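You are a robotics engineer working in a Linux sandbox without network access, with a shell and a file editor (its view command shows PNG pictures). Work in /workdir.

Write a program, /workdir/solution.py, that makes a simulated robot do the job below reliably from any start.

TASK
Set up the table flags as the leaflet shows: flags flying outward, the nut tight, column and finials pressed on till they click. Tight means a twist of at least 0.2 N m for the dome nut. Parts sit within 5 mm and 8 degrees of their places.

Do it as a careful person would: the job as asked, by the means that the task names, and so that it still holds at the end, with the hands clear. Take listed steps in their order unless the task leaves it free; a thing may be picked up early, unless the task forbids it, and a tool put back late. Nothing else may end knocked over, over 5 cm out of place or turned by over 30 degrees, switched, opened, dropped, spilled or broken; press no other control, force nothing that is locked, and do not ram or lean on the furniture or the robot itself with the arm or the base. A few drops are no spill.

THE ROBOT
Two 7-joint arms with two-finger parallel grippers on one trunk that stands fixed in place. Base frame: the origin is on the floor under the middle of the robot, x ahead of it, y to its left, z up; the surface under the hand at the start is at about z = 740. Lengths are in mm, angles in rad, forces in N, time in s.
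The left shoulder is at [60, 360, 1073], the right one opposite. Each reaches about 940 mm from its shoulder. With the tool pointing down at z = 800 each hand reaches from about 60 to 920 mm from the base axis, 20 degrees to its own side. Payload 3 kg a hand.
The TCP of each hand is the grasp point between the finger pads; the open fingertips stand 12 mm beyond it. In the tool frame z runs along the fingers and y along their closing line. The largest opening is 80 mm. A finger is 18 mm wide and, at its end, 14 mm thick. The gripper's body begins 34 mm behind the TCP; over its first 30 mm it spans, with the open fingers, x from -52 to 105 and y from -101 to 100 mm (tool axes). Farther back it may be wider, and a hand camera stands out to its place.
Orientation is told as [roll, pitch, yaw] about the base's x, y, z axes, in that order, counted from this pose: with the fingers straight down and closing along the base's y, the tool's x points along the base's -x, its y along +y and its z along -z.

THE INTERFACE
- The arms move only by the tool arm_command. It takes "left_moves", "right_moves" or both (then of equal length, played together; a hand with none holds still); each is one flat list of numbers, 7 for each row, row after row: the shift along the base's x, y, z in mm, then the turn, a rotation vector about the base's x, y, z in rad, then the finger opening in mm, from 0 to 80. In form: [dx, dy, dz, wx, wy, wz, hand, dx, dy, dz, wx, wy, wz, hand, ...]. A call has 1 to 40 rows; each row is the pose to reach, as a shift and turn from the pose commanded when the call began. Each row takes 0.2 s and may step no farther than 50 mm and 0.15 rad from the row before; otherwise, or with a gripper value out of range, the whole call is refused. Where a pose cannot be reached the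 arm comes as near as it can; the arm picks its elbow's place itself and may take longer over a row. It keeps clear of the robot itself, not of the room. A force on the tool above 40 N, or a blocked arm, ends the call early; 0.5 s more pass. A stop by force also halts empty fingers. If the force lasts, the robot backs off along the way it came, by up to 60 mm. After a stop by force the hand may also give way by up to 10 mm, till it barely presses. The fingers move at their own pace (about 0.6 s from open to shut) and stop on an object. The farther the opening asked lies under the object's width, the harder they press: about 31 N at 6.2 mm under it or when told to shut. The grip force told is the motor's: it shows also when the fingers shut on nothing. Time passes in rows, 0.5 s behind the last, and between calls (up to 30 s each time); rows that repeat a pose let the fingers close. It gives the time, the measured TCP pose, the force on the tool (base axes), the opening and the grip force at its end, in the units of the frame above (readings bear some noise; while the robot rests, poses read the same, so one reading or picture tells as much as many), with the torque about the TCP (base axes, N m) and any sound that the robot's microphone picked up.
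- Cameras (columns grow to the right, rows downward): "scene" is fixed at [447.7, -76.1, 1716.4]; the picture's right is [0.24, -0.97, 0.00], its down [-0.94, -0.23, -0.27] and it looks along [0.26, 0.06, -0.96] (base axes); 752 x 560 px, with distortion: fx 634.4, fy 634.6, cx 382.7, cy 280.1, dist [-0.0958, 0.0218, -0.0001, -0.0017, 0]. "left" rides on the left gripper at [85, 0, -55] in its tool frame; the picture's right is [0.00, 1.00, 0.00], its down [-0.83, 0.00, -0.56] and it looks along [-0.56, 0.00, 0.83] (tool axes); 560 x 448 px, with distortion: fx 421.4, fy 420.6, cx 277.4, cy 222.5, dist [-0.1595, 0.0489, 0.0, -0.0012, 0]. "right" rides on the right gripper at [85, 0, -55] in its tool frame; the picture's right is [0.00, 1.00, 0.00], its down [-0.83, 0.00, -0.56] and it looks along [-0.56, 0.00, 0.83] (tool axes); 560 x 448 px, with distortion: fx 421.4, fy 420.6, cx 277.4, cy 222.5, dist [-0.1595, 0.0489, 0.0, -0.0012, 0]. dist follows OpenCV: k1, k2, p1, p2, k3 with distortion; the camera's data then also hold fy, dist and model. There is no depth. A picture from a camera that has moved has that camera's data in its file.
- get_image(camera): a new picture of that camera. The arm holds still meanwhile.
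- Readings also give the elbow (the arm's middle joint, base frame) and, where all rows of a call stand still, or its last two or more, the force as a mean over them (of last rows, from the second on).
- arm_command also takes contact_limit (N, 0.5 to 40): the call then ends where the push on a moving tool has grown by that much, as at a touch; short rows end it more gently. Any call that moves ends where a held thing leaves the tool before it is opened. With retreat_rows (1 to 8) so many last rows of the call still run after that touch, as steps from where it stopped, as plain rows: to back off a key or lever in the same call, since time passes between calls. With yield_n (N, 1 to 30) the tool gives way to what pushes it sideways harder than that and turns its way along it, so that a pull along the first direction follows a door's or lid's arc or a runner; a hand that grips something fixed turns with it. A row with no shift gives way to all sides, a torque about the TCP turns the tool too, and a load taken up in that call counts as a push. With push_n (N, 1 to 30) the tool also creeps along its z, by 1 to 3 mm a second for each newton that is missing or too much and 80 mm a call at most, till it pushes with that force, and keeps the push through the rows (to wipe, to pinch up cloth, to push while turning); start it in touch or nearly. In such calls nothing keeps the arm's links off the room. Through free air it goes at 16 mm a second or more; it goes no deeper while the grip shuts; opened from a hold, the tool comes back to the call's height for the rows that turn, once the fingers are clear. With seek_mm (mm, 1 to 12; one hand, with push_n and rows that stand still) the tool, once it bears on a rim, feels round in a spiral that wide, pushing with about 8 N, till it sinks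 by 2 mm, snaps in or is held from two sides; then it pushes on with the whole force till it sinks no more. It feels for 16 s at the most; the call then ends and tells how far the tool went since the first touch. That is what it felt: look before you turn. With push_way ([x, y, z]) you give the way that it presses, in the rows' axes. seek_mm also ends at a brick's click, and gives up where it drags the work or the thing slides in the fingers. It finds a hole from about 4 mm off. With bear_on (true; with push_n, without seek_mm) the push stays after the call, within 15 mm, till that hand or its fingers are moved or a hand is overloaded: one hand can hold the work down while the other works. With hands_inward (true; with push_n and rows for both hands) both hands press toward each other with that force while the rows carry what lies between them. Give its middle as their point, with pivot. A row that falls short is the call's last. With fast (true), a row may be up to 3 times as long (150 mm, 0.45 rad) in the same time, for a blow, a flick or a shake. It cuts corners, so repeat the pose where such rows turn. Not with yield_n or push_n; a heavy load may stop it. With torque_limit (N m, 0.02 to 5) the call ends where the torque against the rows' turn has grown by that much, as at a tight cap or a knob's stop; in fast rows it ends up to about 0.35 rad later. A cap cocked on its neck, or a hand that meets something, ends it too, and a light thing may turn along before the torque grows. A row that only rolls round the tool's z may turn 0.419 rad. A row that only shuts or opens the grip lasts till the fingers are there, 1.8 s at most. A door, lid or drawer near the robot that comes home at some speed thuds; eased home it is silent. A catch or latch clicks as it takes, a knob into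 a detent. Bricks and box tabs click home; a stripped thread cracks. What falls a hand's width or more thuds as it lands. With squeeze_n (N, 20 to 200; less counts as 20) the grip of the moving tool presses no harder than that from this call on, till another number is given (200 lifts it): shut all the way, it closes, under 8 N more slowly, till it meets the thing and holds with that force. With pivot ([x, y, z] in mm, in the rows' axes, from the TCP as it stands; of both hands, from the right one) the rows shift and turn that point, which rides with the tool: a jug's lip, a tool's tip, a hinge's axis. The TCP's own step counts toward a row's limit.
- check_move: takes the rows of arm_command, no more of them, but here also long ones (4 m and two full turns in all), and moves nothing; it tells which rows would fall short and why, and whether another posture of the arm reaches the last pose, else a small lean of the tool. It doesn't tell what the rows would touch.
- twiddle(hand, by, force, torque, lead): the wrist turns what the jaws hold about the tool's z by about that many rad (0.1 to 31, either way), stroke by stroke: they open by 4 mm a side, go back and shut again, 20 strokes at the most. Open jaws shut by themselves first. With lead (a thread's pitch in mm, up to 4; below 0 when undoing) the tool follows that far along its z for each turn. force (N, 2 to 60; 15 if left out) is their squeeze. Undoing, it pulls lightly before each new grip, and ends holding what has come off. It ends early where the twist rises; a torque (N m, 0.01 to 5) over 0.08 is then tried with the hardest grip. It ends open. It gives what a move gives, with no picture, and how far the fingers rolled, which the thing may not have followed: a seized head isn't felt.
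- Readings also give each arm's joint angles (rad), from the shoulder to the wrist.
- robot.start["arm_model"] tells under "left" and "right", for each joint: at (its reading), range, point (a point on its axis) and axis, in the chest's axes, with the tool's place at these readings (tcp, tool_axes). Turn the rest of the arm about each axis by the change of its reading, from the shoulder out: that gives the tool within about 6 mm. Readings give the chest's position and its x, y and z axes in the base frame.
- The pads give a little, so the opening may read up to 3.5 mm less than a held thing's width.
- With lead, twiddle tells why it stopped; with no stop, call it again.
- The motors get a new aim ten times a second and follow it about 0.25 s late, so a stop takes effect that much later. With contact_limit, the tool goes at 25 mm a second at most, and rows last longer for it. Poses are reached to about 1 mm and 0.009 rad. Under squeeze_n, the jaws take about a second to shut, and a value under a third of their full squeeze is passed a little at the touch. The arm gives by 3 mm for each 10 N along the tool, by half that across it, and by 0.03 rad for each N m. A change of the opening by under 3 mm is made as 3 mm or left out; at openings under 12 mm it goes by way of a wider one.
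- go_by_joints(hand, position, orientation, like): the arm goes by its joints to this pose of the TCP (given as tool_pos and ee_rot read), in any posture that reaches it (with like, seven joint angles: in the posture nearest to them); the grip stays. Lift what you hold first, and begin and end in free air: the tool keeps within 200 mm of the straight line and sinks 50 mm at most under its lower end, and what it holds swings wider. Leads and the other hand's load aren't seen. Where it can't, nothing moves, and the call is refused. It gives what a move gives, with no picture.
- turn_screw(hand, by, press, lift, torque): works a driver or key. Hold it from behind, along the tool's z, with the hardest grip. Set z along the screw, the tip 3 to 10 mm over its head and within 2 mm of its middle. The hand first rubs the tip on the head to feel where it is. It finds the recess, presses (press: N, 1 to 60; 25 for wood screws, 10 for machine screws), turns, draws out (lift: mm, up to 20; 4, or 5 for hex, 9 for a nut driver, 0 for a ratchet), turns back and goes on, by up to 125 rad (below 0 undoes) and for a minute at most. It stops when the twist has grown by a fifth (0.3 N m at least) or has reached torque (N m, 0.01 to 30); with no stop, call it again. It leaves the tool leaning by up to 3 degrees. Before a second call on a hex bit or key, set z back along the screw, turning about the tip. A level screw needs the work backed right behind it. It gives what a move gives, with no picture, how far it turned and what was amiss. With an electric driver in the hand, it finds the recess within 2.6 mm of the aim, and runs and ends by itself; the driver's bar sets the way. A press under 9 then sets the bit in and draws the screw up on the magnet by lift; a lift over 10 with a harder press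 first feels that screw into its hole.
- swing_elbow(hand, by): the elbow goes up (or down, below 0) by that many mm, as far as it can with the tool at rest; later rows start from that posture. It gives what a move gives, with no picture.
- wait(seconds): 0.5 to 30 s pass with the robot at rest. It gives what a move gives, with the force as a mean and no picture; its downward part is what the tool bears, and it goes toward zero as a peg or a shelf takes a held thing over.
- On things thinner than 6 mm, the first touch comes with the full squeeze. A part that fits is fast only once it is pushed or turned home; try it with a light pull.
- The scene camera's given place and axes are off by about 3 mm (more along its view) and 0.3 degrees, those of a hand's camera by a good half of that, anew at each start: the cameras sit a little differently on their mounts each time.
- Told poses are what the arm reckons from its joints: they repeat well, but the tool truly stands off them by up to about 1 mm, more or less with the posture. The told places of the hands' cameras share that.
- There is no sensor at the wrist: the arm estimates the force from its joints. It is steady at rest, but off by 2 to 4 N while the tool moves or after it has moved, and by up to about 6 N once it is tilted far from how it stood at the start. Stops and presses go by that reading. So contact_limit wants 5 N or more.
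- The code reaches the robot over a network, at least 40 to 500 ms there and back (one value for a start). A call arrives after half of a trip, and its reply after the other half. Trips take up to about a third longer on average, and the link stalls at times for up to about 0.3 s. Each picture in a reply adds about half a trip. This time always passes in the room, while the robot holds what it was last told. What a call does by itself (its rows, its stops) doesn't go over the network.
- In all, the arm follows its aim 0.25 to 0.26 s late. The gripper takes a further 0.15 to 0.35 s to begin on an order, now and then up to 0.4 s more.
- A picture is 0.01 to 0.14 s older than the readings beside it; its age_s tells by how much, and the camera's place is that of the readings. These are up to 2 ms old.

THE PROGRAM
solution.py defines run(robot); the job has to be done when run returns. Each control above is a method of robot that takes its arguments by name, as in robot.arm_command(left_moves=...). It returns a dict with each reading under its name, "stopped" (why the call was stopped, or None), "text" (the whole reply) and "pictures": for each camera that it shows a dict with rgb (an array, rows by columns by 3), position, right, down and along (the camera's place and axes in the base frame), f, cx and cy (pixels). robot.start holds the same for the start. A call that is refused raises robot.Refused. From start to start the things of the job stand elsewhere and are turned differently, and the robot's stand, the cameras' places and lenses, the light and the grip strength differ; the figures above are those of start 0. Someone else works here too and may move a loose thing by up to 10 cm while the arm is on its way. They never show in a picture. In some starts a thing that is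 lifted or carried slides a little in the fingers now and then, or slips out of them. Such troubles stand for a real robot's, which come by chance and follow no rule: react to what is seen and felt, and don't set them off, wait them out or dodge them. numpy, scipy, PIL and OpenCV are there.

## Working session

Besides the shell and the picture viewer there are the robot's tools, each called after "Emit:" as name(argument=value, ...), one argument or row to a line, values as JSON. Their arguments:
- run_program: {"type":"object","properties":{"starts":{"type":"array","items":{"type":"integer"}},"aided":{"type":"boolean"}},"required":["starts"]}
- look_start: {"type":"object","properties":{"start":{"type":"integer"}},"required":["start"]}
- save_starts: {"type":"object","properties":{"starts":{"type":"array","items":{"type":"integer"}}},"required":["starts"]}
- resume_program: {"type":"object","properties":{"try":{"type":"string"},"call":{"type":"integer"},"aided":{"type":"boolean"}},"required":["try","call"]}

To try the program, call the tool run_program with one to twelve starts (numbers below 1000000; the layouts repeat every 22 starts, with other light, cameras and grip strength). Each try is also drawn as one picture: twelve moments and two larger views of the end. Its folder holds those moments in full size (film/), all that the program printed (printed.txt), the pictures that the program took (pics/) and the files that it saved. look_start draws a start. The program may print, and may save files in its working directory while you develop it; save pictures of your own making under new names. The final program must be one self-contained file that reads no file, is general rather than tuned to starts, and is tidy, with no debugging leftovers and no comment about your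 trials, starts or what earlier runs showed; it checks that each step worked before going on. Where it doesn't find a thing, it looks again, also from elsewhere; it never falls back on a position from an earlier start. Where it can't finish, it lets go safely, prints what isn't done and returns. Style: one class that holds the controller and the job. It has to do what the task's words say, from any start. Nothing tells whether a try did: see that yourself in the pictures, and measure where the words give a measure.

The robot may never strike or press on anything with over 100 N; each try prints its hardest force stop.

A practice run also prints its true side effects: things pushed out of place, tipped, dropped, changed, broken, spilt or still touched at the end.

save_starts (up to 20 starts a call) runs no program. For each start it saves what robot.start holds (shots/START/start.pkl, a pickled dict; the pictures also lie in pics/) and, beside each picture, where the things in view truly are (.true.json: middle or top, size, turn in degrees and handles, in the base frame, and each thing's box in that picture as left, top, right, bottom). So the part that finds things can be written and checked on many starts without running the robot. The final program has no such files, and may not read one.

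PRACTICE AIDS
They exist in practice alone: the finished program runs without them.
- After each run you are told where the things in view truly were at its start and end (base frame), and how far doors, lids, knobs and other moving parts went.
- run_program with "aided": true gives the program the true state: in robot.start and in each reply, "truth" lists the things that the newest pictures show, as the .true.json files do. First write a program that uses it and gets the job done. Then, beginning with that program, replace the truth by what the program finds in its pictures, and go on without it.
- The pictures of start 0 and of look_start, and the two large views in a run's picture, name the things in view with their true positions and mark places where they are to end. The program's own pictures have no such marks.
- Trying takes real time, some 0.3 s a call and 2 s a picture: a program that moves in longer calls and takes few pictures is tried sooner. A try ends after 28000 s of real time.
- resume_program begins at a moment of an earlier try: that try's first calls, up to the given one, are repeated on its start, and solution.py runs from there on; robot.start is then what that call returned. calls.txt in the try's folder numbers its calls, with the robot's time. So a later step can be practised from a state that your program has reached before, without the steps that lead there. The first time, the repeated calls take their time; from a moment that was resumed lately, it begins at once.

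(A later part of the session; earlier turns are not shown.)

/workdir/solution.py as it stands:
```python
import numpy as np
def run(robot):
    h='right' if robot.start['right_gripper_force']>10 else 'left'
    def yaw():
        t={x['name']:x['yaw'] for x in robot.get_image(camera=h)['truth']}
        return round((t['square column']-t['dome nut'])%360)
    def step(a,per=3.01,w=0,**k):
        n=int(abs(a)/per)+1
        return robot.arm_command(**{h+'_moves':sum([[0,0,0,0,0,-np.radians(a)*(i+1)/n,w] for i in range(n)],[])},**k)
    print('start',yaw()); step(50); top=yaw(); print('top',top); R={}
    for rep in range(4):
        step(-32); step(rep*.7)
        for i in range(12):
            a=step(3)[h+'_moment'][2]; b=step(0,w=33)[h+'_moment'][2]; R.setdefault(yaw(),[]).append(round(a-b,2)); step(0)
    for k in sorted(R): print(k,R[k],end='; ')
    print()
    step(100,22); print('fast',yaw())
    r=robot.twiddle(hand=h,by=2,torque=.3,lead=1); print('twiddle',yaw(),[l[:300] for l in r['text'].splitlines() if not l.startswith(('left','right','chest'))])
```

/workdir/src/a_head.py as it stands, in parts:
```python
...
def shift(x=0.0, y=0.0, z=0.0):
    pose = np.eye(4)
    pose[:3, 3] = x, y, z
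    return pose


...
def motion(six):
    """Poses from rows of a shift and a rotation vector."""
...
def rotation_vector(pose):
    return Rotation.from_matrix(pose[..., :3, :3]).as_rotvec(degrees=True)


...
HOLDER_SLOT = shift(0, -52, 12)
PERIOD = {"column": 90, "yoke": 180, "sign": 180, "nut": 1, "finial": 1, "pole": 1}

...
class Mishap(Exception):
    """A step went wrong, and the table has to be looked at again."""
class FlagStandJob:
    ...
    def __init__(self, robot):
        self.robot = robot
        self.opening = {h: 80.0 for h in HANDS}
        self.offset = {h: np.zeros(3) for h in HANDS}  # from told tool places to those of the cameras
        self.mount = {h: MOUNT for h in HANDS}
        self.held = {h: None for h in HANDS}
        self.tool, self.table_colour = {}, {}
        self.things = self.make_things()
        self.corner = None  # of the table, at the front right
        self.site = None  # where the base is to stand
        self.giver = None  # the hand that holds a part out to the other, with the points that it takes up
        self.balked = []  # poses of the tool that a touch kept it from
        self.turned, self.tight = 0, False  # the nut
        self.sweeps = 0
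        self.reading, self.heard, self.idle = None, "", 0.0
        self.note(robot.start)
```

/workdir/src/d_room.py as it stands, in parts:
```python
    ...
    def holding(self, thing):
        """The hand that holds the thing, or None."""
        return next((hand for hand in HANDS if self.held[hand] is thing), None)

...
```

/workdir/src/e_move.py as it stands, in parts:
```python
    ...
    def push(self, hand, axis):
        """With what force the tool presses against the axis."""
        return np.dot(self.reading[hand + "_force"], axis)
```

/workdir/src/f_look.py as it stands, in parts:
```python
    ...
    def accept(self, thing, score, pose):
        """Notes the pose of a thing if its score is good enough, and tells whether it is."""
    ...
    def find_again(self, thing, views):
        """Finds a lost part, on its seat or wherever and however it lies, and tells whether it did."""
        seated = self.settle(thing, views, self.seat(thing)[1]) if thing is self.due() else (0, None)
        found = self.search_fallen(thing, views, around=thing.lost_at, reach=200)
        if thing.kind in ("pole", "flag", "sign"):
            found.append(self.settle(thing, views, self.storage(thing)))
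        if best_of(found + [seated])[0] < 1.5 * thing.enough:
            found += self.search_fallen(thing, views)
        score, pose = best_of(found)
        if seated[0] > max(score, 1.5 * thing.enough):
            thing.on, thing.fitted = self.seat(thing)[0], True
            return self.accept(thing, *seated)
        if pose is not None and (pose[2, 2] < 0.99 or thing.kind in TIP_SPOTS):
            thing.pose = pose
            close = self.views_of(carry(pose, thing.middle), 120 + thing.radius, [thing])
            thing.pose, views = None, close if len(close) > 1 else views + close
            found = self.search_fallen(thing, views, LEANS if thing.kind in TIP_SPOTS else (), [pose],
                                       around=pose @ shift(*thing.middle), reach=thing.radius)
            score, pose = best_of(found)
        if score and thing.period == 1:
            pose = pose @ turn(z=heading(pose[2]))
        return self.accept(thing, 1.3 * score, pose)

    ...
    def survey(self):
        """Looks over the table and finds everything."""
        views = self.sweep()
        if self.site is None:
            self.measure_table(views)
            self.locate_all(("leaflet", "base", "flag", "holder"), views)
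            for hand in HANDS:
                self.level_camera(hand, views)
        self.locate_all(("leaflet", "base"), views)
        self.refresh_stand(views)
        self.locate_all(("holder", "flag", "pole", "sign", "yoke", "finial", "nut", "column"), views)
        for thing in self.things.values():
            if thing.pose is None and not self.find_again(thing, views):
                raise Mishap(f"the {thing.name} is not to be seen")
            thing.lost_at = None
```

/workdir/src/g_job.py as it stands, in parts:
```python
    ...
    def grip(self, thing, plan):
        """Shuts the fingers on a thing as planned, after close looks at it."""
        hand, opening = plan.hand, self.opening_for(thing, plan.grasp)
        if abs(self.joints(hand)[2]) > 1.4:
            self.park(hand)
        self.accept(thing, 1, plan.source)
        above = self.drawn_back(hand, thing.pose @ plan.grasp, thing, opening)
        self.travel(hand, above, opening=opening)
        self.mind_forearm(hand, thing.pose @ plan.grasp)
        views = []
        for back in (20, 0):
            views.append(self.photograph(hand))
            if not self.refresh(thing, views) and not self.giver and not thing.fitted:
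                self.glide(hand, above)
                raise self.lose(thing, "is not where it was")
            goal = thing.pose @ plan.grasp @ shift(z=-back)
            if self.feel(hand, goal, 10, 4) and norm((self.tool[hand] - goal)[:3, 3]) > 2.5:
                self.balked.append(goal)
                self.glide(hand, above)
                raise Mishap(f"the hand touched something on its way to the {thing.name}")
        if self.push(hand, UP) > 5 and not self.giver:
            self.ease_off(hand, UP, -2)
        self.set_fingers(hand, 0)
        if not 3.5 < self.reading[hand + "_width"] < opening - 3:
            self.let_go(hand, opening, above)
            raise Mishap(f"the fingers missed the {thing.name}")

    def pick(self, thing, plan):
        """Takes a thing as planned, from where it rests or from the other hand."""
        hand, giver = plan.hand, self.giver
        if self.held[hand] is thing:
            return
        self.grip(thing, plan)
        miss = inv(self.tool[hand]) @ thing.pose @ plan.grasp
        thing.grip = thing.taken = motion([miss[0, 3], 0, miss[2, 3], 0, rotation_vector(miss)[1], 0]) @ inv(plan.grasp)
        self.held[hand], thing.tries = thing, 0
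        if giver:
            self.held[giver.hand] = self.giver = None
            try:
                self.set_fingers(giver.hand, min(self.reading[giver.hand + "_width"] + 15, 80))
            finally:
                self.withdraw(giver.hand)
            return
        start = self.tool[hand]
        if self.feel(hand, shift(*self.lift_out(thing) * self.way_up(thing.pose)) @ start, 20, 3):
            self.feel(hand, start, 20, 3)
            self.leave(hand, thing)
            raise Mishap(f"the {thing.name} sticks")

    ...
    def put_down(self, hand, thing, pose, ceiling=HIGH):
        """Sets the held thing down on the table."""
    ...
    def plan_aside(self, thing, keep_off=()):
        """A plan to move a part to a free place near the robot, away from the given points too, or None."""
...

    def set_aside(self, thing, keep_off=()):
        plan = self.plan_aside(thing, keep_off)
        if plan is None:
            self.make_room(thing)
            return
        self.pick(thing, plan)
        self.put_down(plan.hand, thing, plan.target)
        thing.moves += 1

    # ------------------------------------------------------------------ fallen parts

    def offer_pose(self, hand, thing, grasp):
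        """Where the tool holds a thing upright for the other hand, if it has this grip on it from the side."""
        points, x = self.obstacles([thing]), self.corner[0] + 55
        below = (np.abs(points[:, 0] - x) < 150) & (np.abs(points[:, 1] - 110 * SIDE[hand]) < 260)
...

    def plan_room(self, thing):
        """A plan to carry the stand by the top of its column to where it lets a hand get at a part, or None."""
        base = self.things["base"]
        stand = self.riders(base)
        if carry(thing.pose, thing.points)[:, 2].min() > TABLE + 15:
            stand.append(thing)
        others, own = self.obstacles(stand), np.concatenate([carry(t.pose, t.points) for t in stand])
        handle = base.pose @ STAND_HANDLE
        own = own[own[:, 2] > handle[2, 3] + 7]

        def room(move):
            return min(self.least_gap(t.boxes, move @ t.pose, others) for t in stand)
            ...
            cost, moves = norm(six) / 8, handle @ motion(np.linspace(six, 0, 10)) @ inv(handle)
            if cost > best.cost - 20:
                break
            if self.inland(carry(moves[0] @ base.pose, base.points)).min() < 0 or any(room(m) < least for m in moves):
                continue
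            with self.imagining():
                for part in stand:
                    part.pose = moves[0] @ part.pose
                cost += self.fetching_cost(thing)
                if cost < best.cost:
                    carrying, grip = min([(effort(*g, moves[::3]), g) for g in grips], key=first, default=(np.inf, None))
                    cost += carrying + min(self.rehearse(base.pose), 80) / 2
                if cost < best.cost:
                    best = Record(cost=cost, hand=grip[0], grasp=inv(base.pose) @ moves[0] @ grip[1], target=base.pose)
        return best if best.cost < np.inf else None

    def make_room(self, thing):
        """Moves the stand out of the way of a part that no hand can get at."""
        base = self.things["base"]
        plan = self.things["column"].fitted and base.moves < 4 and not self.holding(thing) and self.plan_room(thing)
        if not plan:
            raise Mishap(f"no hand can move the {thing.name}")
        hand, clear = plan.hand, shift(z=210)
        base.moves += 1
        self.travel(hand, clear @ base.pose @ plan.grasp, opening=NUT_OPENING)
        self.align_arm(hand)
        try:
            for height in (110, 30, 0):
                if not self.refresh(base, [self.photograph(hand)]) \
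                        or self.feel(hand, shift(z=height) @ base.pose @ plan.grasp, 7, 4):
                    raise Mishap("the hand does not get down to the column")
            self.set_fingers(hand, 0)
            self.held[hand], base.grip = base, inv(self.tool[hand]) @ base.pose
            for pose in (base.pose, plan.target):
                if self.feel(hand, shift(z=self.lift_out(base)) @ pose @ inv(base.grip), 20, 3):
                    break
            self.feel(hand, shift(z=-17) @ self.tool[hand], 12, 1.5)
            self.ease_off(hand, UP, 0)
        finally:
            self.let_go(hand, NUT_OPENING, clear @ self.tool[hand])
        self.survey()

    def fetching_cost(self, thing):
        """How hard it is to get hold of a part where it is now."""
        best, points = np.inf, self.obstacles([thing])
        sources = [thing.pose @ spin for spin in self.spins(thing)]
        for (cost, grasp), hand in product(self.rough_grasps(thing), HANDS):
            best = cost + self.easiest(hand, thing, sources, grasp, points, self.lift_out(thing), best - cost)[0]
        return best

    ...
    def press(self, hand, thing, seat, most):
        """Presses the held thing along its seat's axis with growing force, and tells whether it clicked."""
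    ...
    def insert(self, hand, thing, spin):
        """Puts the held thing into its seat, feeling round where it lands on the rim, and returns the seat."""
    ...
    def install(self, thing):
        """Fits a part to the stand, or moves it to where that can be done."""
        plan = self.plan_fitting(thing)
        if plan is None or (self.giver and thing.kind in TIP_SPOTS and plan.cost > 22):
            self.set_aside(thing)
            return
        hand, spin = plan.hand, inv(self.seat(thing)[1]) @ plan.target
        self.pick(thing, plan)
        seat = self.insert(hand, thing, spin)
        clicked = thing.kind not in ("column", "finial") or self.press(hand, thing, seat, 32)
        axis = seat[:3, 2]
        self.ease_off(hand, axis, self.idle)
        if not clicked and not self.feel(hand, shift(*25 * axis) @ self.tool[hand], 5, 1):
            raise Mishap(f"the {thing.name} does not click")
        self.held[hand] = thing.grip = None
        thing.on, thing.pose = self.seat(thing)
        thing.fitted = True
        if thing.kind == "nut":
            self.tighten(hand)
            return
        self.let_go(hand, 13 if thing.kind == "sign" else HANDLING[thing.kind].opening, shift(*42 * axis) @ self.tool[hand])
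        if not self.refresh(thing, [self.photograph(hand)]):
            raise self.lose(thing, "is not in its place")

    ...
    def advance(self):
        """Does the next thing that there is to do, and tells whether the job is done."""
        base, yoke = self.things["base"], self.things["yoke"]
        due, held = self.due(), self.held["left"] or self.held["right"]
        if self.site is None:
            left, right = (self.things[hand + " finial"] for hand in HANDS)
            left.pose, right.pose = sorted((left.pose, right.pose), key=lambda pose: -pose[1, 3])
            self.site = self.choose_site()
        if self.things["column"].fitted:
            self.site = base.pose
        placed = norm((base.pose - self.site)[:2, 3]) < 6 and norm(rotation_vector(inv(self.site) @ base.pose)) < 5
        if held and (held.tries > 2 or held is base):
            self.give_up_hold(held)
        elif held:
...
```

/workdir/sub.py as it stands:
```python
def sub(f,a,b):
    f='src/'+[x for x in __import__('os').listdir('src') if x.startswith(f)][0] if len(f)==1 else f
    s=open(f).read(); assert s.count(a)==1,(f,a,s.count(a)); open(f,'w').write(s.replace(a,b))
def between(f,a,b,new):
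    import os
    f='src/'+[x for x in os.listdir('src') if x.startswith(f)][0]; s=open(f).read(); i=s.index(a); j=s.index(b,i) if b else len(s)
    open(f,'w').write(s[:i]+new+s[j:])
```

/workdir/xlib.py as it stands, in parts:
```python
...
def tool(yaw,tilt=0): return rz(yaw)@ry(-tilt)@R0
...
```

```bash
cd /workdir; grep -h "lower(.*\(column\|finial\)" runs/038*/log.txt | sed 's/.*lower([a-z]*, \([a-z ]*\),.*-> \([-0-9.]*\).*/\1 \2/' | sort | awk '{printf "%s ", $NF} END{print ""}'; grep -h "press(.*\(column\|finial\)" runs/038_start20[15]/log.txt | cut -c1-170
python3 - <<'E'
from sub import *
# balk any grip that fails
sub('g','''        self.accept(thing, 1, plan.source)
''','''        self.accept(thing, 1, plan.source)
        self.balked.append(thing.pose @ plan.grasp)  # till the grip has worked
''')
sub('g','''                self.balked.append(goal)
''','')
sub('g','''            raise Mishap(f"the fingers missed the {thing.name}")
''','''            raise Mishap(f"the fingers missed the {thing.name}")
        self.balked.pop()
''')
sub('a','# poses of the tool that a touch kept it from','# poses of the tool in which a grip has failed')
# room first where the grip would be poor
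between('g','    def set_aside(self','    # ------------------------------------------------------------------ fallen parts','''    def set_aside(self, thing, keep_off=()):
        """Moves a part to a free place, or first moves the stand if that is in the way."""
        plan = self.plan_aside(thing, keep_off)
        cost = plan.cost if plan else np.inf
        if cost > 40 and not self.holding(thing) and (clearing := self.plan_room(thing, cost - 20)):
            self.move_stand(clearing)
        elif plan:
            self.pick(thing, plan)
            self.put_down(plan.hand, thing, plan.target)
            thing.moves += 1
        else:
            raise Mishap(f"no hand can move the {thing.name}")

''')
sub('g','''    def plan_room(self, thing):
        """A plan to carry the stand by the top of its column to where it lets a hand get at a part, or None."""
        base = self.things["base"]
''','''    def plan_room(self, thing, bound):
        """A plan to carry the stand to where a part can be fetched at a cost under the bound, or None."""
        base = self.things["base"]
        if not self.things["column"].fitted or base.moves > 4:
            return None
''')
sub('g','''                cost += self.fetching_cost(thing)
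                if cost < best.cost:
                    carrying''','''                fetching = self.fetching_cost(thing)
                cost += fetching if fetching < bound else np.inf
                if cost < best.cost:
                    carrying''')
between('g','    def make_room(self','        base.moves += 1','''    def move_stand(self, plan):
        """Carries the stand by the top of its column, as planned."""
        base, hand, clear = self.things["base"], plan.hand, shift(z=210)
''')
# parts that aren't seen wait till they are due
sub('f','''            if thing.pose is None and not self.find_again(thing, views):
                raise Mishap(f"the {thing.name} is not to be seen")
            thing.lost_at = None''','''            if thing.pose is not None or self.find_again(thing, views):
                thing.lost_at = None''')
sub('g','''        if self.site is None:
            left, right =''','''        if due and due.pose is None:
            raise Mishap(f"the {due.name} is not to be seen")
        if self.site is None:
            left, right =''')
# a part that clicks and has dropped onto its seat is pressed home there
sub('f','''            thing.on, thing.fitted = self.seat(thing)[0], True
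            return self.accept(thing, *seated)''','''            thing.on, thing.fitted = self.seat(thing)[0], thing.kind not in CLICKING
            return self.accept(thing, seated[0], seated[1] @ shift(z=0 if thing.fitted else 2))''')
sub('g','''        hand, spin = plan.hand, inv(self.seat(thing)[1]) @ plan.target
        self.pick(thing, plan)
        seat = self.insert(hand, thing, spin)
        clicked = thing.kind not in ("column", "finial") or self.press(hand, thing, seat, 32)
''','''        hand, seat = plan.hand, self.seat(thing)[1]
        if thing.on:
            self.take_hold(thing, plan)
            self.idle, self.heard = self.push(hand, seat[:3, 2]), ""
        else:
            self.pick(thing, plan)
            seat = self.insert(hand, thing, inv(seat) @ plan.target)
        clicked = thing.kind not in CLICKING or self.press(hand, thing, seat, 32)
''')
sub('g','''    def pick(self, thing, plan):
        """Takes a thing as planned, from where it rests or from the other hand."""
        hand, giver = plan.hand, self.giver
        if self.held[hand] is thing:
            return
        self.grip(thing, plan)
        miss = inv(self.tool[hand]) @ thing.pose @ plan.grasp
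        thing.grip = thing.taken = motion([miss[0, 3], 0, miss[2, 3], 0, rotation_vector(miss)[1], 0]) @ inv(plan.grasp)
        self.held[hand], thing.tries = thing, 0
''','''    def take_hold(self, thing, plan):
        """Grips a thing and notes how it sits in the fingers, which centre it between them."""
        self.grip(thing, plan)
        miss = inv(self.tool[plan.hand]) @ thing.pose @ plan.grasp
        thing.grip = thing.taken = motion([miss[0, 3], 0, miss[2, 3], 0, rotation_vector(miss)[1], 0]) @ inv(plan.grasp)
        self.held[plan.hand], thing.on, thing.tries = thing, None, 0

    def pick(self, thing, plan):
        """Takes a thing as planned, from where it rests or from the other hand."""
        hand, giver = plan.hand, self.giver
        if self.held[hand] is thing:
            return
        self.take_hold(thing, plan)
''')
sub('a','''PERIOD = {''','''CLICKING = ("column", "finial")
PERIOD = {''')
E
```

```text
1.13 1.19 1.31 1.44 1.84 1.96 11.83 12.31 3.32 9.78 0.66 1.47 1.68 1.85 10.86 2.01 2.06 2.08 2.50 1.61 1.66 1.85 2.02 2.04 2.06 2.11 2.23 
    [85 p18 t225] press(left, column, [741.1  98.  758. ]/-15, 32) -> True  [-7.4, 2.0, 18.3] 0.1 19.7 26.1 [741.7  97.8 795.3]
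    [385 p69 t875] press(left, left finial, [800.2 192.1 982.3]/25, 32) -> True  [2.3, 3.6, 13.1] -0.02 13.0 26.2 [800.3 193.8 999.6]
    [415 p74 t927] press(left, right finial, [703.5  55.4 982.3]/-94, 32) -> True  [-1.1, -3.4, 12.1] -0.03 12.7 25.2 [702.8  51.7 997.2]
    [99 p21 t247] press(left, column, [722.5  12.  758. ]/-0, 8) -> False  [-2.5, 5.5, 8.9] -0.02 19.7 27.1 [721.7  12.6 795.4]
    [115 p21 t261] press(left, column, [722.5  12.  758. ]/-0, 32) -> True  [-6.9, 6.7, 18.6] -0.12 19.7 27.0 [721.7  12.7 794.1]
    [414 p72 t888] press(left, left finial, [754.6 118.9 982.2]/-78, 32) -> True  [1.8, 3.1, 13.5] 0.0 12.5 26.9 [756.4 121.6 998.4]
    [576 p106 t1345] press(left, right finial, [581.5  11.1 982.4]/12, 32) -> True  [-3.2, -1.3, 13.1] 0.05 12.5 26.5 [ 579.7    7.2 1002.5]
```

```bash
cd /workdir && ls && cat build.sh && wc -l src/*.py && grep -n "make_room" -r *.py src/*.py | grep -v "^solution" | head -20
```

```text
__pycache__
ba.py
bench.py
build.sh
corners.txt
dev_base.py
dev_collect.py
devlib.py
devrun.py
dry.py
dry2.py
dry3.py
dry4.py
dry5.py
e1.py
e2.py
e3.py
ev.py
ev.sh
fb.py
gb.py
gen4.py
k1.py
k2.py
k3.py
k4.py
lay.py
leaf.py
leaflets.pkl
lg.sh
mont.py
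near.py
nutlog.py
off.py
ov.py
p1.py
p2.py
p3.py
p4.py
p5.py
pa.py
pics
pl.py
prof.py
q1.py
q2.py
q3.py
runs
shots
slid.py
solution.py
src
src_bak1
src_bak2
src_bak3
src_bak4
src_bak5
start0
sub.py
sv.py
t1.py
t10.py
t11.py
t12.py
t13.py
t14.py
t15.py
t16.py
t17.py
t2.py
t3.py
t4.py
t5.py
t6.py
t7.py
t8.py
t9.py
tab.py
top.py
v
vk.py
x1.py
x2.py
x3.py
x4.py
x5.py
xdrop.py
xlib.py
xroom.py
yw.py
#!/bin/bash
cd /workdir
if [ "$1" = final ]; then (cat src/*.py; printf '\n\ndef run(robot):\n    FlagStandJob(robot).run()\n') > solution.py
else cat src/*.py devlib.py devrun.py > solution.py; fi
python3 -m py_compile solution.py && wc -l solution.py
   199 src/a_head.py
   131 src/b_shapes.py
   310 src/c_vision.py
   334 src/d_room.py
   112 src/e_move.py
   245 src/f_look.py
   677 src/g_job.py
  2008 total
devrun.py:56:for n in 'sweep survey pick put_down set_aside install insert place_base screw_on let_go look_at_stand hold_out withdraw straighten lay_down tighten views_of make_room'.split():
dry5.py:4:    J.clear(); job,t=case(k); off.print=lambda *a:job.out.append('!!'+' '.join(map(str,a))); job.tight=job.things['nut'].fitted; t.taken=SAME; t0=time.process_time(); mr=job.make_room
dry5.py:5:    def make_room(th):
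dry5.py:8:    job.make_room=make_room; ok=False
ev.py:9:        elif m and any(n in m[4][:22] for n in names) or m and m[3] in('withdraw','lay_down','straighten','find_again','make_room'):
ev.py:12:            elif m[3] in('make_room','put_down','withdraw','lay_down','straighten'): out.append(m[3])
xroom.py:11:        try: self.make_room(thing)
```

```bash
cd /workdir && cat src/g_job.py
```

```text
    # ------------------------------------------------------------- taking and putting

    def grip(self, thing, plan):
        """Shuts the fingers on a thing as planned, after close looks at it."""
        hand, opening = plan.hand, self.opening_for(thing, plan.grasp)
        if abs(self.joints(hand)[2]) > 1.4:
            self.park(hand)
        self.accept(thing, 1, plan.source)
        self.balked.append(thing.pose @ plan.grasp)  # till the grip has worked
        above = self.drawn_back(hand, thing.pose @ plan.grasp, thing, opening)
        self.travel(hand, above, opening=opening)
        self.mind_forearm(hand, thing.pose @ plan.grasp)
        views = []
        for back in (20, 0):
            views.append(self.photograph(hand))
            if not self.refresh(thing, views) and not self.giver and not thing.fitted:
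                self.glide(hand, above)
                raise self.lose(thing, "is not where it was")
            goal = thing.pose @ plan.grasp @ shift(z=-back)
            if self.feel(hand, goal, 10, 4) and norm((self.tool[hand] - goal)[:3, 3]) > 2.5:
                self.glide(hand, above)
                raise Mishap(f"the hand touched something on its way to the {thing.name}")
        if self.push(hand, UP) > 5 and not self.giver:
            self.ease_off(hand, UP, -2)
        self.set_fingers(hand, 0)
        if not 3.5 < self.reading[hand + "_width"] < opening - 3:
            self.let_go(hand, opening, above)
            raise Mishap(f"the fingers missed the {thing.name}")
        self.balked.pop()

    def take_hold(self, thing, plan):
        """Grips a thing and notes how it sits in the fingers, which centre it between them."""
        self.grip(thing, plan)
        miss = inv(self.tool[plan.hand]) @ thing.pose @ plan.grasp
        thing.grip = thing.taken = motion([miss[0, 3], 0, miss[2, 3], 0, rotation_vector(miss)[1], 0]) @ inv(plan.grasp)
        self.held[plan.hand], thing.on, thing.tries = thing, None, 0

    def pick(self, thing, plan):
        """Takes a thing as planned, from where it rests or from the other hand."""
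        hand, giver = plan.hand, self.giver
        if self.held[hand] is thing:
            return
        self.take_hold(thing, plan)
        if giver:
            self.held[giver.hand] = self.giver = None
            try:
                self.set_fingers(giver.hand, min(self.reading[giver.hand + "_width"] + 15, 80))
            finally:
                self.withdraw(giver.hand)
            return
        start = self.tool[hand]
        if self.feel(hand, shift(*self.lift_out(thing) * self.way_up(thing.pose)) @ start, 20, 3):
            self.feel(hand, start, 20, 3)
            self.leave(hand, thing)
            raise Mishap(f"the {thing.name} sticks")

    def let_go(self, hand, opening, away):
        """Opens the fingers and draws the hand away."""
        if self.held[hand]:
            self.held[hand].grip = self.held[hand] = None
        self.set_fingers(hand, opening)
        self.glide(hand, away, 0.6)

    def leave(self, hand, thing):
        """Lets go of a thing that rests, and draws the hand straight back."""
        opening = self.opening_for(thing, inv(thing.grip))
        self.let_go(hand, opening, self.drawn_back(hand, self.tool[hand], thing, opening))

    def ease_off(self, hand, axis, idle):
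        """Backs off along the axis till the tool barely presses."""
        excess = self.push(hand, axis) - idle - 2
        if excess > 2:
            self.send(hand, [shift(*0.3 * excess * axis) @ self.tool[hand]])

    def put_down(self, hand, thing, pose, ceiling=HIGH):
        """Sets the held thing down on the table."""
        self.travel(hand, shift(z=self.lift_out(thing)) @ pose @ inv(thing.grip), ceiling)
        self.mind_forearm(hand, pose @ inv(thing.grip))
        self.feel(hand, shift(z=-8) @ pose @ inv(thing.grip), 10 if thing.kind == "base" else 7, 1.5)
        self.ease_off(hand, UP, 0)
        self.leave(hand, thing)
        thing.pose = pose
        if not self.refresh(thing, [self.photograph(hand)]):
            raise self.lose(thing, "does not rest where it was put")

    def lay_down(self, hand):
        """Lowers the held thing over the table till it touches something, and lets go of it."""
        thing = self.held[hand]
        inward = np.maximum(self.corner + 50 - carry(thing.pose, thing.points)[:, :2].min(0), 0)
        if inward.any() and thing.kind != "base":
            self.travel(hand, shift(*inward) @ self.tool[hand])
        while self.tool[hand][2, 3] > TABLE and not self.feel(hand, shift(z=-120) @ self.tool[hand], 8, 4):
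            continue
        self.ease_off(hand, UP, 0)
        self.let_go(hand, min(self.reading[hand + "_width"] + 16, 80), shift(z=50) @ self.tool[hand])
        raise self.lose(thing, "had to be laid down")

    def plan_aside(self, thing, keep_off=()):
        """A plan to move a part to a free place near the robot, away from the given points too, or None."""
        lies, rest = self.lies(thing), SAME
        if lies:
            roll, pitch = RESTS[thing.kind][0]
            side = 1 if thing.pose[2, 1] > 0 else -1
            rest = turn(x=side * roll) @ turn(z=side * pitch)
            rest = shift(*-carry(rest, thing.middle)[:2], -carry(rest, thing.points)[:, 2].min()) @ rest
        with self.imagining(None if lies else len(STEPS)):
            stand = self.obstacles([thing] * lies)
        spots = grid(x=(105, 15), y=(375, 15), rz=(180 if lies else thing.period // 2, 45)) + [645, 0, TABLE, 0, 0, 0]
        spots = spots[norm(spots[:, :3] - thing.pose[:3, 3], axis=1).argsort()]
        feet = carry(motion(spots), spread(carry(rest, thing.points) * [1, 1, 0], 8))[..., :2]
        points = np.concatenate([carry(t.pose, t.points) for t in self.known([thing])] + [stand, *keep_off])
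        room = np.min([KDTree(points[:, :2]).query(feet)[0], self.inland(feet) - 10,
                       KDTree(points[points[:, 2] > TABLE + 70, :2]).query(feet)[0] - 30], (0, 2))
        makeshift, grasps = None, self.rough_grasps(thing)
        for wanted, nearest in product((45, 30, 15), (30, None)):
            free = spots[room > wanted][:nearest]
            poses = motion(spread(free, 30 if lies else 10 + thing.period // 9)) @ rest if len(free) else []
            while len(poses) and (plan := self.plan(thing, poses, grasps=grasps)):
                with self.imagining(None if lies else STEPS.index(thing.name)):
                    thing.pose = plan.target
                    if (self.plan_offer if lies else self.plan_fitting)(thing):
                        return plan
                makeshift = makeshift or plan
                poses = poses[norm((poses - plan.target)[:, :2, 3], axis=1) > (20 if lies else 120)]
        return makeshift if thing.moves < 2 else None

    def set_aside(self, thing, keep_off=()):
        """Moves a part to a free place, or first moves the stand if that is in the way."""
        plan = self.plan_aside(thing, keep_off)
        cost = plan.cost if plan else np.inf
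        if cost > 40 and not self.holding(thing) and (clearing := self.plan_room(thing, cost - 20)):
            self.move_stand(clearing)
        elif plan:
            self.pick(thing, plan)
            self.put_down(plan.hand, thing, plan.target)
            thing.moves += 1
        else:
            raise Mishap(f"no hand can move the {thing.name}")

    # ------------------------------------------------------------------ fallen parts

    def offer_pose(self, hand, thing, grasp):
        """Where the tool holds a thing upright for the other hand, if it has this grip on it from the side."""
        points, x = self.obstacles([thing]), self.corner[0] + 55
        below = (np.abs(points[:, 0] - x) < 150) & (np.abs(points[:, 1] - 110 * SIDE[hand]) < 260)
        tool = turn(z=-90 * SIDE[hand] - heading(grasp[:, 2])) @ grasp
        tool[:3, 3] = x, 0, points[below, 2].max(initial=TABLE + 30) + 140
        return tool

    def as_giver(self, hand, tool, width):
        """The hand with points all through it and its wrist, as the other hand has to mind them."""
        boxes = np.r_[self.hand_boxes(hand), self.finger_boxes(width), [[[-90, -90, -280], [90, 90, -150]]]]
        shares = grid(x=(6, 1), y=(6, 1), z=(6, 2))[:, None, :3] / 12 + 0.5
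        return Record(hand=hand, points=carry(tool, (boxes[:, 0] + shares * np.ptp(boxes, axis=1)).reshape(-1, 3)))

    def plan_offer(self, thing):
        """The best plan to take up a thing that lies so that the other hand can take it over, or None."""
        points, plans, best = self.obstacles([thing]), [], (np.inf, None)
        sources = [thing.pose @ spin for spin in self.spins(thing) + [shift(z=75) @ turn(x=180)] * (thing.kind == "flag")]
        for hand, (cost, grasp) in product(HANDS, self.side_grasps(thing)):
            taking, source = self.easiest(hand, thing, sources, grasp, points, self.lift_out(thing), np.inf)
            offer = self.offer_pose(hand, thing, grasp)
            if source is not None and offer[0, 0] < 0.5:
                plans.append(Record(cost=cost + taking, hand=hand, grasp=grasp, source=source, offer=offer))
        for plan in sorted(plans, key=lambda plan: plan.cost):
            if plan.cost < best[0] - 15:
                with self.imagining():
                    self.giver = self.as_giver(plan.hand, plan.offer, self.opening_for(thing, plan.grasp) - 4)
                    thing.pose = plan.offer @ inv(plan.grasp)
                    passing = self.plan_fitting(thing) if thing.kind not in TIP_SPOTS else \
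                        self.plan(thing, [thing.pose], grasps=self.rough_grasps(thing))
                if passing:
                    best = min(best, (plan.cost + passing.cost, plan), key=first)
        return best[1]

    def hold_out(self, thing):
        """Takes up a thing that lies and holds it upright for the other hand, or first lays it where that can be done."""
        plan = self.plan_offer(thing)
        if plan is None or (plan.cost > 12 and not thing.moves and self.plan_aside(thing)):
            self.set_aside(thing)
            return
        self.pick(thing, plan)
        self.travel(plan.hand, self.upright(plan.hand, plan.offer))
        try:
            self.glide(plan.hand, plan.offer, 0.7)
        except Mishap:
            self.glide(plan.hand, self.upright(plan.hand, plan.offer))
            raise
        self.giver = self.as_giver(plan.hand, self.tool[plan.hand], self.reading[plan.hand + "_width"])

    # ------------------------------------------------------------------- the base

    @contextmanager
    def imagining(self, steps=None):
        """Lets poses be changed for a thought, first as if so many steps were done, and then puts them back."""
        poses, held, giver = [(thing, thing.pose) for thing in self.things.values()], self.held, self.giver
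        try:
            if steps is not None:
                self.held, self.giver = dict.fromkeys(HANDS), None
                self.move_to(self.things["base"], self.site)
                for thing in (self.things[name] for name in STEPS[:steps]):
                    thing.pose = self.seat(thing)[1]
            yield
        finally:
            self.held, self.giver = held, giver
            for thing, pose in poses:
                thing.pose = pose

    def small_parts(self):
        return [t for t in self.known() if t.kind in TIP_SPOTS and not t.fitted]

    def plan_fitting(self, thing):
        """The best hand and grip to take a thing to its seat, or None."""
        seat = self.seat(thing)[1]
        ignore = [self.things[name] for name in ("nut", "yoke", "column")] if thing.kind == "sign" else []
        grasps = self.grasps(thing)[:1] if thing.kind == "nut" else None
        if grasps and self.holding(thing) and np.abs((thing.grip @ grasps[0][1] - SAME) * [25, 25, 25, 1])[:3, 2:].max() > 1.5:
            return None
        return self.plan(thing, [seat], lift=HANDLING[thing.kind].mouth + 15, grasps=grasps, ignore=ignore)

    def rehearse(self, site):
        """What it would cost to put up poles, flags and sign with the base at this site."""
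        cost = 0
        with self.imagining():
            for thing in self.small_parts():
                thing.pose = None
            self.move_to(self.things["base"], site)
            for thing in (self.things[name] for name in STEPS):
                if thing.pose is not None and not thing.fitted:
                    if self.lies(thing):
                        thing.pose = self.seat(thing)[1]
                    plan = self.plan_fitting(thing)
                    if plan is None:
                        return np.inf
                    cost += plan.cost
                thing.pose = self.seat(thing)[1]
        return cost

    def choose_site(self):
        """A pose for the base, facing the robot, at which both arms can do all the steps."""
        base, small = self.things["base"], self.small_parts()
        fixed = self.obstacles([base, *small])
        middle = np.mean([self.things[hand + " holder"].pose[1, 3] for hand in HANDS])
        sites = []
        for x, y, *_, yaw in grid(x=(60, 20), y=(80, 20), rz=(30, 15)):
            site = shift(670 + x, middle + y, TABLE) @ turn(z=yaw - 90)
            nut = carry(site @ BASE_SEATS["nut"], [0, 0, 13.5])
            reach = min(self.strain(hand, shift(*nut) @ DOWN) for hand in HANDS)
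            if self.least_gap(base.boxes, site, fixed) > 10 and reach < np.inf \
                    and norm(fixed[fixed[:, 2] > nut[2] + 25, :2] - nut[:2], axis=1).min() > 122:
                in_way = sum(self.least_gap(base.boxes, site, carry(t.pose, t.points)) < 14 for t in small)
                sites.append((reach + 6 * in_way + abs(x - 20) / 20 + abs(y) / 20 + abs(yaw) / 10, site))
        sites.sort(key=first)
        awkward = [thing for thing in small if self.fetching_cost(thing) > 28]
        best = np.inf, None
        for tried, (cost, site) in enumerate(sites):
            if tried >= (30 if awkward else 10) and best[1] is not None:
                break
            self.site = site
            cost += self.rehearse(site)
            for thing in awkward:
                if cost < best[0]:
                    cost += min(self.fetching_cost(thing), *self.fetching_costs_later(thing), 60)
            best = min(best, (cost, site), key=first)
        if best[1] is None:
            raise Mishap("there is no room for the stand")
        return best[1]

    def base_way(self, site, but=()):
        """A plan to carry the base low over the table to a site and the room it sweeps, or None."""
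        base = self.things["base"]
        with self.imagining():
            for thing in but:
                thing.pose = None
            plans = [self.plan(base, [site], [hand], grasps=[grasp]) for hand in HANDS for grasp in self.grasps(base)]
            for plan in sorted(filter(None, plans), key=lambda plan: plan.cost)[:4]:
                start, goal = (shift(z=self.lift_out(base)) @ pose @ plan.grasp for pose in (base.pose, site))
< truncated lines 279-380 >
...ing(steps):
                costs.append(self.fetching_cost(thing))
        return costs

    def awkward_part(self):
        """A small part that would be hard to get at in its turn and is best fetched now, or None."""
        for thing in sorted(self.small_parts(), key=lambda t: STEPS.index(t.name)):
            with self.imagining(STEPS.index(thing.name)):
                plan = self.plan_fitting(thing)
            if plan and (plan.cost < 14 or thing.taken is not None):
                continue
            if self.fetching_cost(thing) < min(self.fetching_costs_later(thing)) + 2 and self.plan_aside(thing):
                return thing
        return None

    # ------------------------------------------------------------------ fitting parts

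    def line_up(self, hand, thing, spin):
        """Looks at the held thing and its seat from two sides, and returns the seat."""
        height = shift(z=HANDLING[thing.kind].mouth + 14)
        views = []
        for aside in (-34, 34):
            tool = self.seat(thing)[1] @ spin @ height @ inv(thing.grip)
            points, load = self.obstacles([thing]), (thing.boxes, thing.grip)
            free = [pose for pose in (tool @ shift(y=aside), tool @ shift(y=aside / 2))
                    if self.clearance(hand, pose, self.reading[hand + "_width"], points, load) > 5
                    and self.strain(hand, pose, slack=5) < np.inf]
            self.travel(hand, (free + [tool])[0])
            views.append(self.photograph(hand))
            slid = self.refit_grip(hand, thing, views[-1:])
        self.refit_grip(hand, thing, views[-1:] if slid else views)
        if thing.kind == "nut" and not self.plan_fitting(thing):
            raise Mishap("the nut has slid in the fingers")
        support = self.seat(thing)[0]
        if self.facing(support, support.pose, views, 0.15) and not self.refresh(support, views):
            raise Mishap(f"the {support.name} is not where it was")
        return self.seat(thing)[1] @ spin

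    def lower(self, hand, thing, seat):
        """Feels the held thing down onto its seat, and returns how far above it the thing stopped."""
        mouth = HANDLING[thing.kind].mouth
        for height in (mouth + 8, mouth + 5, mouth + 3):
            self.idle = self.push(hand, seat[:3, 2])
            if self.feel(hand, seat @ shift(z=height) @ inv(thing.grip), 9):
                return (inv(seat) @ thing.pose)[2, 3]
        self.idle = self.push(hand, seat[:3, 2])
        end = 3 if thing.kind == "sign" else -1.5
        for height, step in ((mouth - 5, 1), (5, 4 if mouth > 30 else 1), (end, 1)):
            if height < (inv(seat) @ thing.pose)[2, 3] and self.feel(hand, seat @ shift(z=height) @ inv(thing.grip), 7, step):
                break
        return (inv(seat) @ thing.pose)[2, 3]

    def press(self, hand, thing, seat, most):
        """Presses the held thing along its seat's axis with growing force, and tells whether it clicked."""
        axis = seat[:3, 2]
        for _ in range(30):
            force = self.push(hand, axis) - self.idle
            if "snap" in self.heard or force > most or (inv(seat) @ thing.pose)[2, 3] < -4:
                break
            self.send(hand, [shift(*-(1.5 if force < most - 6 else 0.7) * axis) @ self.tool[hand]])
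        return "snap" in self.heard

    def insert(self, hand, thing, spin):
        """Puts the held thing into its seat, feeling round where it lands on the rim, and returns the seat."""
        handling = HANDLING[thing.kind]
        for attempt, (along, across) in enumerate(TRIALS):
            if attempt % 5 == 0:
                seat = self.line_up(hand, thing, spin)
            closing = self.tool[hand][:3, 1]
            aim = shift(*along * np.cross(closing, seat[:3, 2]) + across * closing) @ seat
            above, self.heard = aim @ shift(z=handling.mouth + 12) @ inv(thing.grip), ""
            self.mind_forearm(hand, aim @ inv(thing.grip))
            if self.lower(hand, thing, aim) > handling.home:
                self.press(hand, thing, aim, 8)
            is_in = (inv(aim) @ thing.pose)[2, 3] <= handling.home
            if not is_in:
                self.glide(hand, above)
            elif thing.kind in TIP_SPOTS:
                return aim
            if self.refit_grip(hand, thing, [self.photograph(hand)]) \
                    and (not is_in or norm((inv(aim) @ thing.pose)[:2, 3]) > 8):
                self.feel(hand, above, 15, 4)
                raise Mishap(f"the {thing.name} has slid in the fingers")
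            if is_in:
                return aim
        raise Mishap(f"the {thing.name} does not go in")

    def roll(self, hand, angle, step=22, sink=0, **options):
        """Turns the upright tool clockwise as it sinks, and returns how far it came and whether it was stopped."""
        start, rows = self.tool[hand], int(abs(angle) / step) + 1
        stopped = self.send(hand, [shift(z=-share * sink) @ start @ turn(z=share * angle)
                                   for share in np.arange(1, rows + 1) / rows], **options)
        return self.attitude(hand, start)[1] - self.attitude(hand, self.tool[hand])[1], stopped

    def screw_on(self, hand):
        """Runs the nut in the fingers down its thread, stroke by stroke, till it has borne the twist five times."""
        top = self.tool[hand][:3, 3] + (min(self.turned, THREAD) / 360 + 2) * UP
        middle = self.attitude(hand, self.tool[hand])[2] - 45 * SIDE[hand]
        most, stops = max(self.turned, THREAD) + 500, 0
        while stops < 5:
            if self.reading[hand + "_width"] < 15:
                self.turned = 0
                raise self.lose(self.things["nut"], "has come off its thread")
            if self.turned > most:
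                raise Mishap("the nut does not get tight")
            room = self.attitude(hand, self.tool[hand])[1] - (middle - 138)
            if stops or room < 30:
                self.set_fingers(hand, NUT_OPENING)
                back = 20 if stops and room < 240 else 276 - room
                self.roll(hand, -back)
                room += back
                self.glide(hand, shift(*top - min(self.turned, THREAD) / 360 * UP) @ turn(z=middle - 138 + room) @ DOWN)
                self.set_fingers(hand, 0)
            slack = THREAD - 100 - self.turned
            angle, step = (min(room, slack), 22) if slack > 20 and not stops else (min(room, 60), 3)
            twist = TWIST if self.turned < THREAD + 100 else LEAST_TWIST
            angle, stopped = self.roll(hand, angle, step, angle / 360, torque_limit=twist)
            self.turned += angle
            stops = stops + stopped if stopped or self.turned > THREAD else 0
        if self.turned < THREAD - 500:
            raise Mishap("the nut jams on its thread")
        self.tight = True

    def tighten(self, hand=None):
        """Screws the nut tight, with the hand that is on it or else with a new grip."""
        if hand is None:
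            nut = self.things["nut"]
            nut.pose = self.seat(nut)[1] @ shift(z=max(THREAD - self.turned, 0) / 360 + 0.5)
            plan = self.plan_fitting(nut)
            if plan is None:
                raise Mishap("no hand can get at the nut")
            self.grip(nut, plan)
            hand = plan.hand
        try:
            self.screw_on(hand)
        finally:
            self.let_go(hand, HANDLING["nut"].opening, shift(z=42) @ self.tool[hand])
        self.look_at_stand()

    def install(self, thing):
        """Fits a part to the stand, or moves it to where that can be done."""
        plan = self.plan_fitting(thing)
        if plan is None or (self.giver and thing.kind in TIP_SPOTS and plan.cost > 22):
            self.set_aside(thing)
            return
        hand, seat = plan.hand, self.seat(thing)[1]
        if thing.on:
            self.take_hold(thing, plan)
            self.idle, self.heard = self.push(hand, seat[:3, 2]), ""
        else:
            self.pick(thing, plan)
            seat = self.insert(hand, thing, inv(seat) @ plan.target)
        clicked = thing.kind not in CLICKING or self.press(hand, thing, seat, 32)
        axis = seat[:3, 2]
        self.ease_off(hand, axis, self.idle)
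        if not clicked and not self.feel(hand, shift(*25 * axis) @ self.tool[hand], 5, 1):
            raise Mishap(f"the {thing.name} does not click")
        self.held[hand] = thing.grip = None
        thing.on, thing.pose = self.seat(thing)
        thing.fitted = True
        if thing.kind == "nut":
            self.tighten(hand)
            return
        self.let_go(hand, 13 if thing.kind == "sign" else HANDLING[thing.kind].opening, shift(*42 * axis) @ self.tool[hand])
        if not self.refresh(thing, [self.photograph(hand)]):
            raise self.lose(thing, "is not in its place")

    def is_askew(self, thing):
        """Whether a fitted part that has play to turn is turned out of line."""
        return thing.fitted and abs(heading((inv(self.seat(thing)[1]) @ thing.pose)[:, 0])) > PLAY[thing.kind].angle

    def straighten(self, thing):
        """Turns such a part into line by shutting the fingers on it where it should be."""
        play, seat, points, options = PLAY[thing.kind], self.seat(thing)[1], self.obstacles([thing]), []
        for hand, yaw, tilt in product(HANDS, (0, 180), (-24, -12, 0, 12, 24)):
            tool = seat @ shift(*play.spot) @ turn(y=tilt) @ turn(z=yaw) @ DOWN
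            gap = self.clearance(hand, tool, play.opening, points)
            options.append((self.strain(hand, tool) + abs(tilt) / 6 - min(gap, 15) if gap > 2 else np.inf, hand, tool))
        cost, hand, tool = min(options, key=first)
        thing.nudges += 1
        if cost == np.inf:
            raise Mishap(f"no hand can turn the {thing.name}")
        above = tool @ shift(z=-45)
        self.travel(hand, above, opening=play.opening)
        self.mind_forearm(hand, tool)
        grasp = inv(thing.pose) @ tool
        if not self.refresh(thing, [self.photograph(hand)]):
            raise Mishap(f"the {thing.name} is not where it was")
        if not self.feel(hand, thing.pose @ grasp, 6, 4):
            self.set_fingers(hand, play.shut)
        self.let_go(hand, play.opening, above)

    # ---------------------------------------------------------------------- the job

    def give_up_hold(self, thing):
        """Gets a thing out of the hand: onto a free place if that can be done, else right where it is."""
        hand = self.holding(thing)
        if self.giver:
            self.giver = None
            self.glide(hand, self.upright(hand, self.tool[hand]))
        elif thing.kind != "base" and thing.tries < 5 and self.plan_aside(thing):
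            self.set_aside(thing)
            return
        self.lay_down(hand)

    def advance(self):
        """Does the next thing that there is to do, and tells whether the job is done."""
        base, yoke = self.things["base"], self.things["yoke"]
        due, held = self.due(), self.held["left"] or self.held["right"]
        if due and due.pose is None:
            raise Mishap(f"the {due.name} is not to be seen")
        if self.site is None:
            left, right = (self.things[hand + " finial"] for hand in HANDS)
            left.pose, right.pose = sorted((left.pose, right.pose), key=lambda pose: -pose[1, 3])
            self.site = self.choose_site()
        if self.things["column"].fitted:
            self.site = base.pose
        placed = norm((base.pose - self.site)[:2, 3]) < 6 and norm(rotation_vector(inv(self.site) @ base.pose)) < 5
        if held and (held.tries > 2 or held is base):
            self.give_up_hold(held)
        elif held:
            (self.install if placed and held is due else self.set_aside)(held)
        elif fallen := [t for t in self.known() if self.lies(t) and ((placed and t is due) or self.fetching_cost(t) < np.inf)]:
            self.hold_out(fallen[0])
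        elif self.things["nut"].fitted and not self.tight:
            self.tighten()
        elif due is self.things["left pole"] and self.is_askew(yoke) and yoke.nudges < 2:
            self.straighten(yoke)
            self.tight = False
        elif awkward := self.awkward_part():
            self.set_aside(awkward)
        elif not placed:
            self.place_base()
        elif due:
            self.install(due)
        else:
            self.look_at_stand()
            stray = [t for t in self.known() if t.kind == "flag" and self.is_askew(t) and t.nudges < 3]
            for flag in stray:
                self.straighten(flag)
            return not stray
        return False

    def look_again(self):
        """Finds out how things stand, at the start or after a mishap."""
        held = self.held["left"] or self.held["right"]
        if not held:
            if self.giver:
                giver, self.giver = self.giver, None
                self.withdraw(giver.hand)
            for hand in HANDS:
                if self.opening[hand] == 0:
                    self.set_fingers(hand, 16)
                    self.feel(hand, self.tool[hand] @ shift(z=-45), 10, 5)
            self.survey()
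        elif self.giver:
            self.park(OTHER[self.giver.hand])
        elif held is self.due() and held.tries < 3:
            self.look_at_stand()

    def clear_hands(self):
        """Lets go of what is held and parks both hands."""
        for hand in sorted(HANDS, key=lambda hand: self.held[hand] is not None):
            for _ in range(4):
                try:
                    if self.held[hand]:
                        self.held[hand].tries += 2
                        self.give_up_hold(self.held[hand])
                    self.park(hand)
                    break
                except (Mishap, self.robot.Refused) as mishap:
                    print(mishap)

    def run(self):
        unsure, mishaps = True, Counter()
        try:
            for _ in range(70):
                try:
                    if unsure:
                        self.look_again()
                    unsure = False
                    if self.advance():
                        break
                except (Mishap, self.robot.Refused) as mishap:
                    print(mishap)
                    unsure = True
                    mishaps[str(mishap)] += 1
                    for thing in filter(None, self.held.values()):
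                        thing.tries += 1
                    if mishaps[str(mishap)] > 4:
                        break
        finally:
            self.clear_hands()
        undone = [f"the {name} is not fitted" for name in STEPS if not self.things[name].fitted]
        undone += ["the nut is not tight"] * (not self.tight)
        undone += [f"the {flag.name} does not fly outward" for flag in self.known()
                   if flag.kind == "flag" and self.is_askew(flag)]
        print("Not done: " + ", ".join(undone) if undone else "The table flags are set up.")
```

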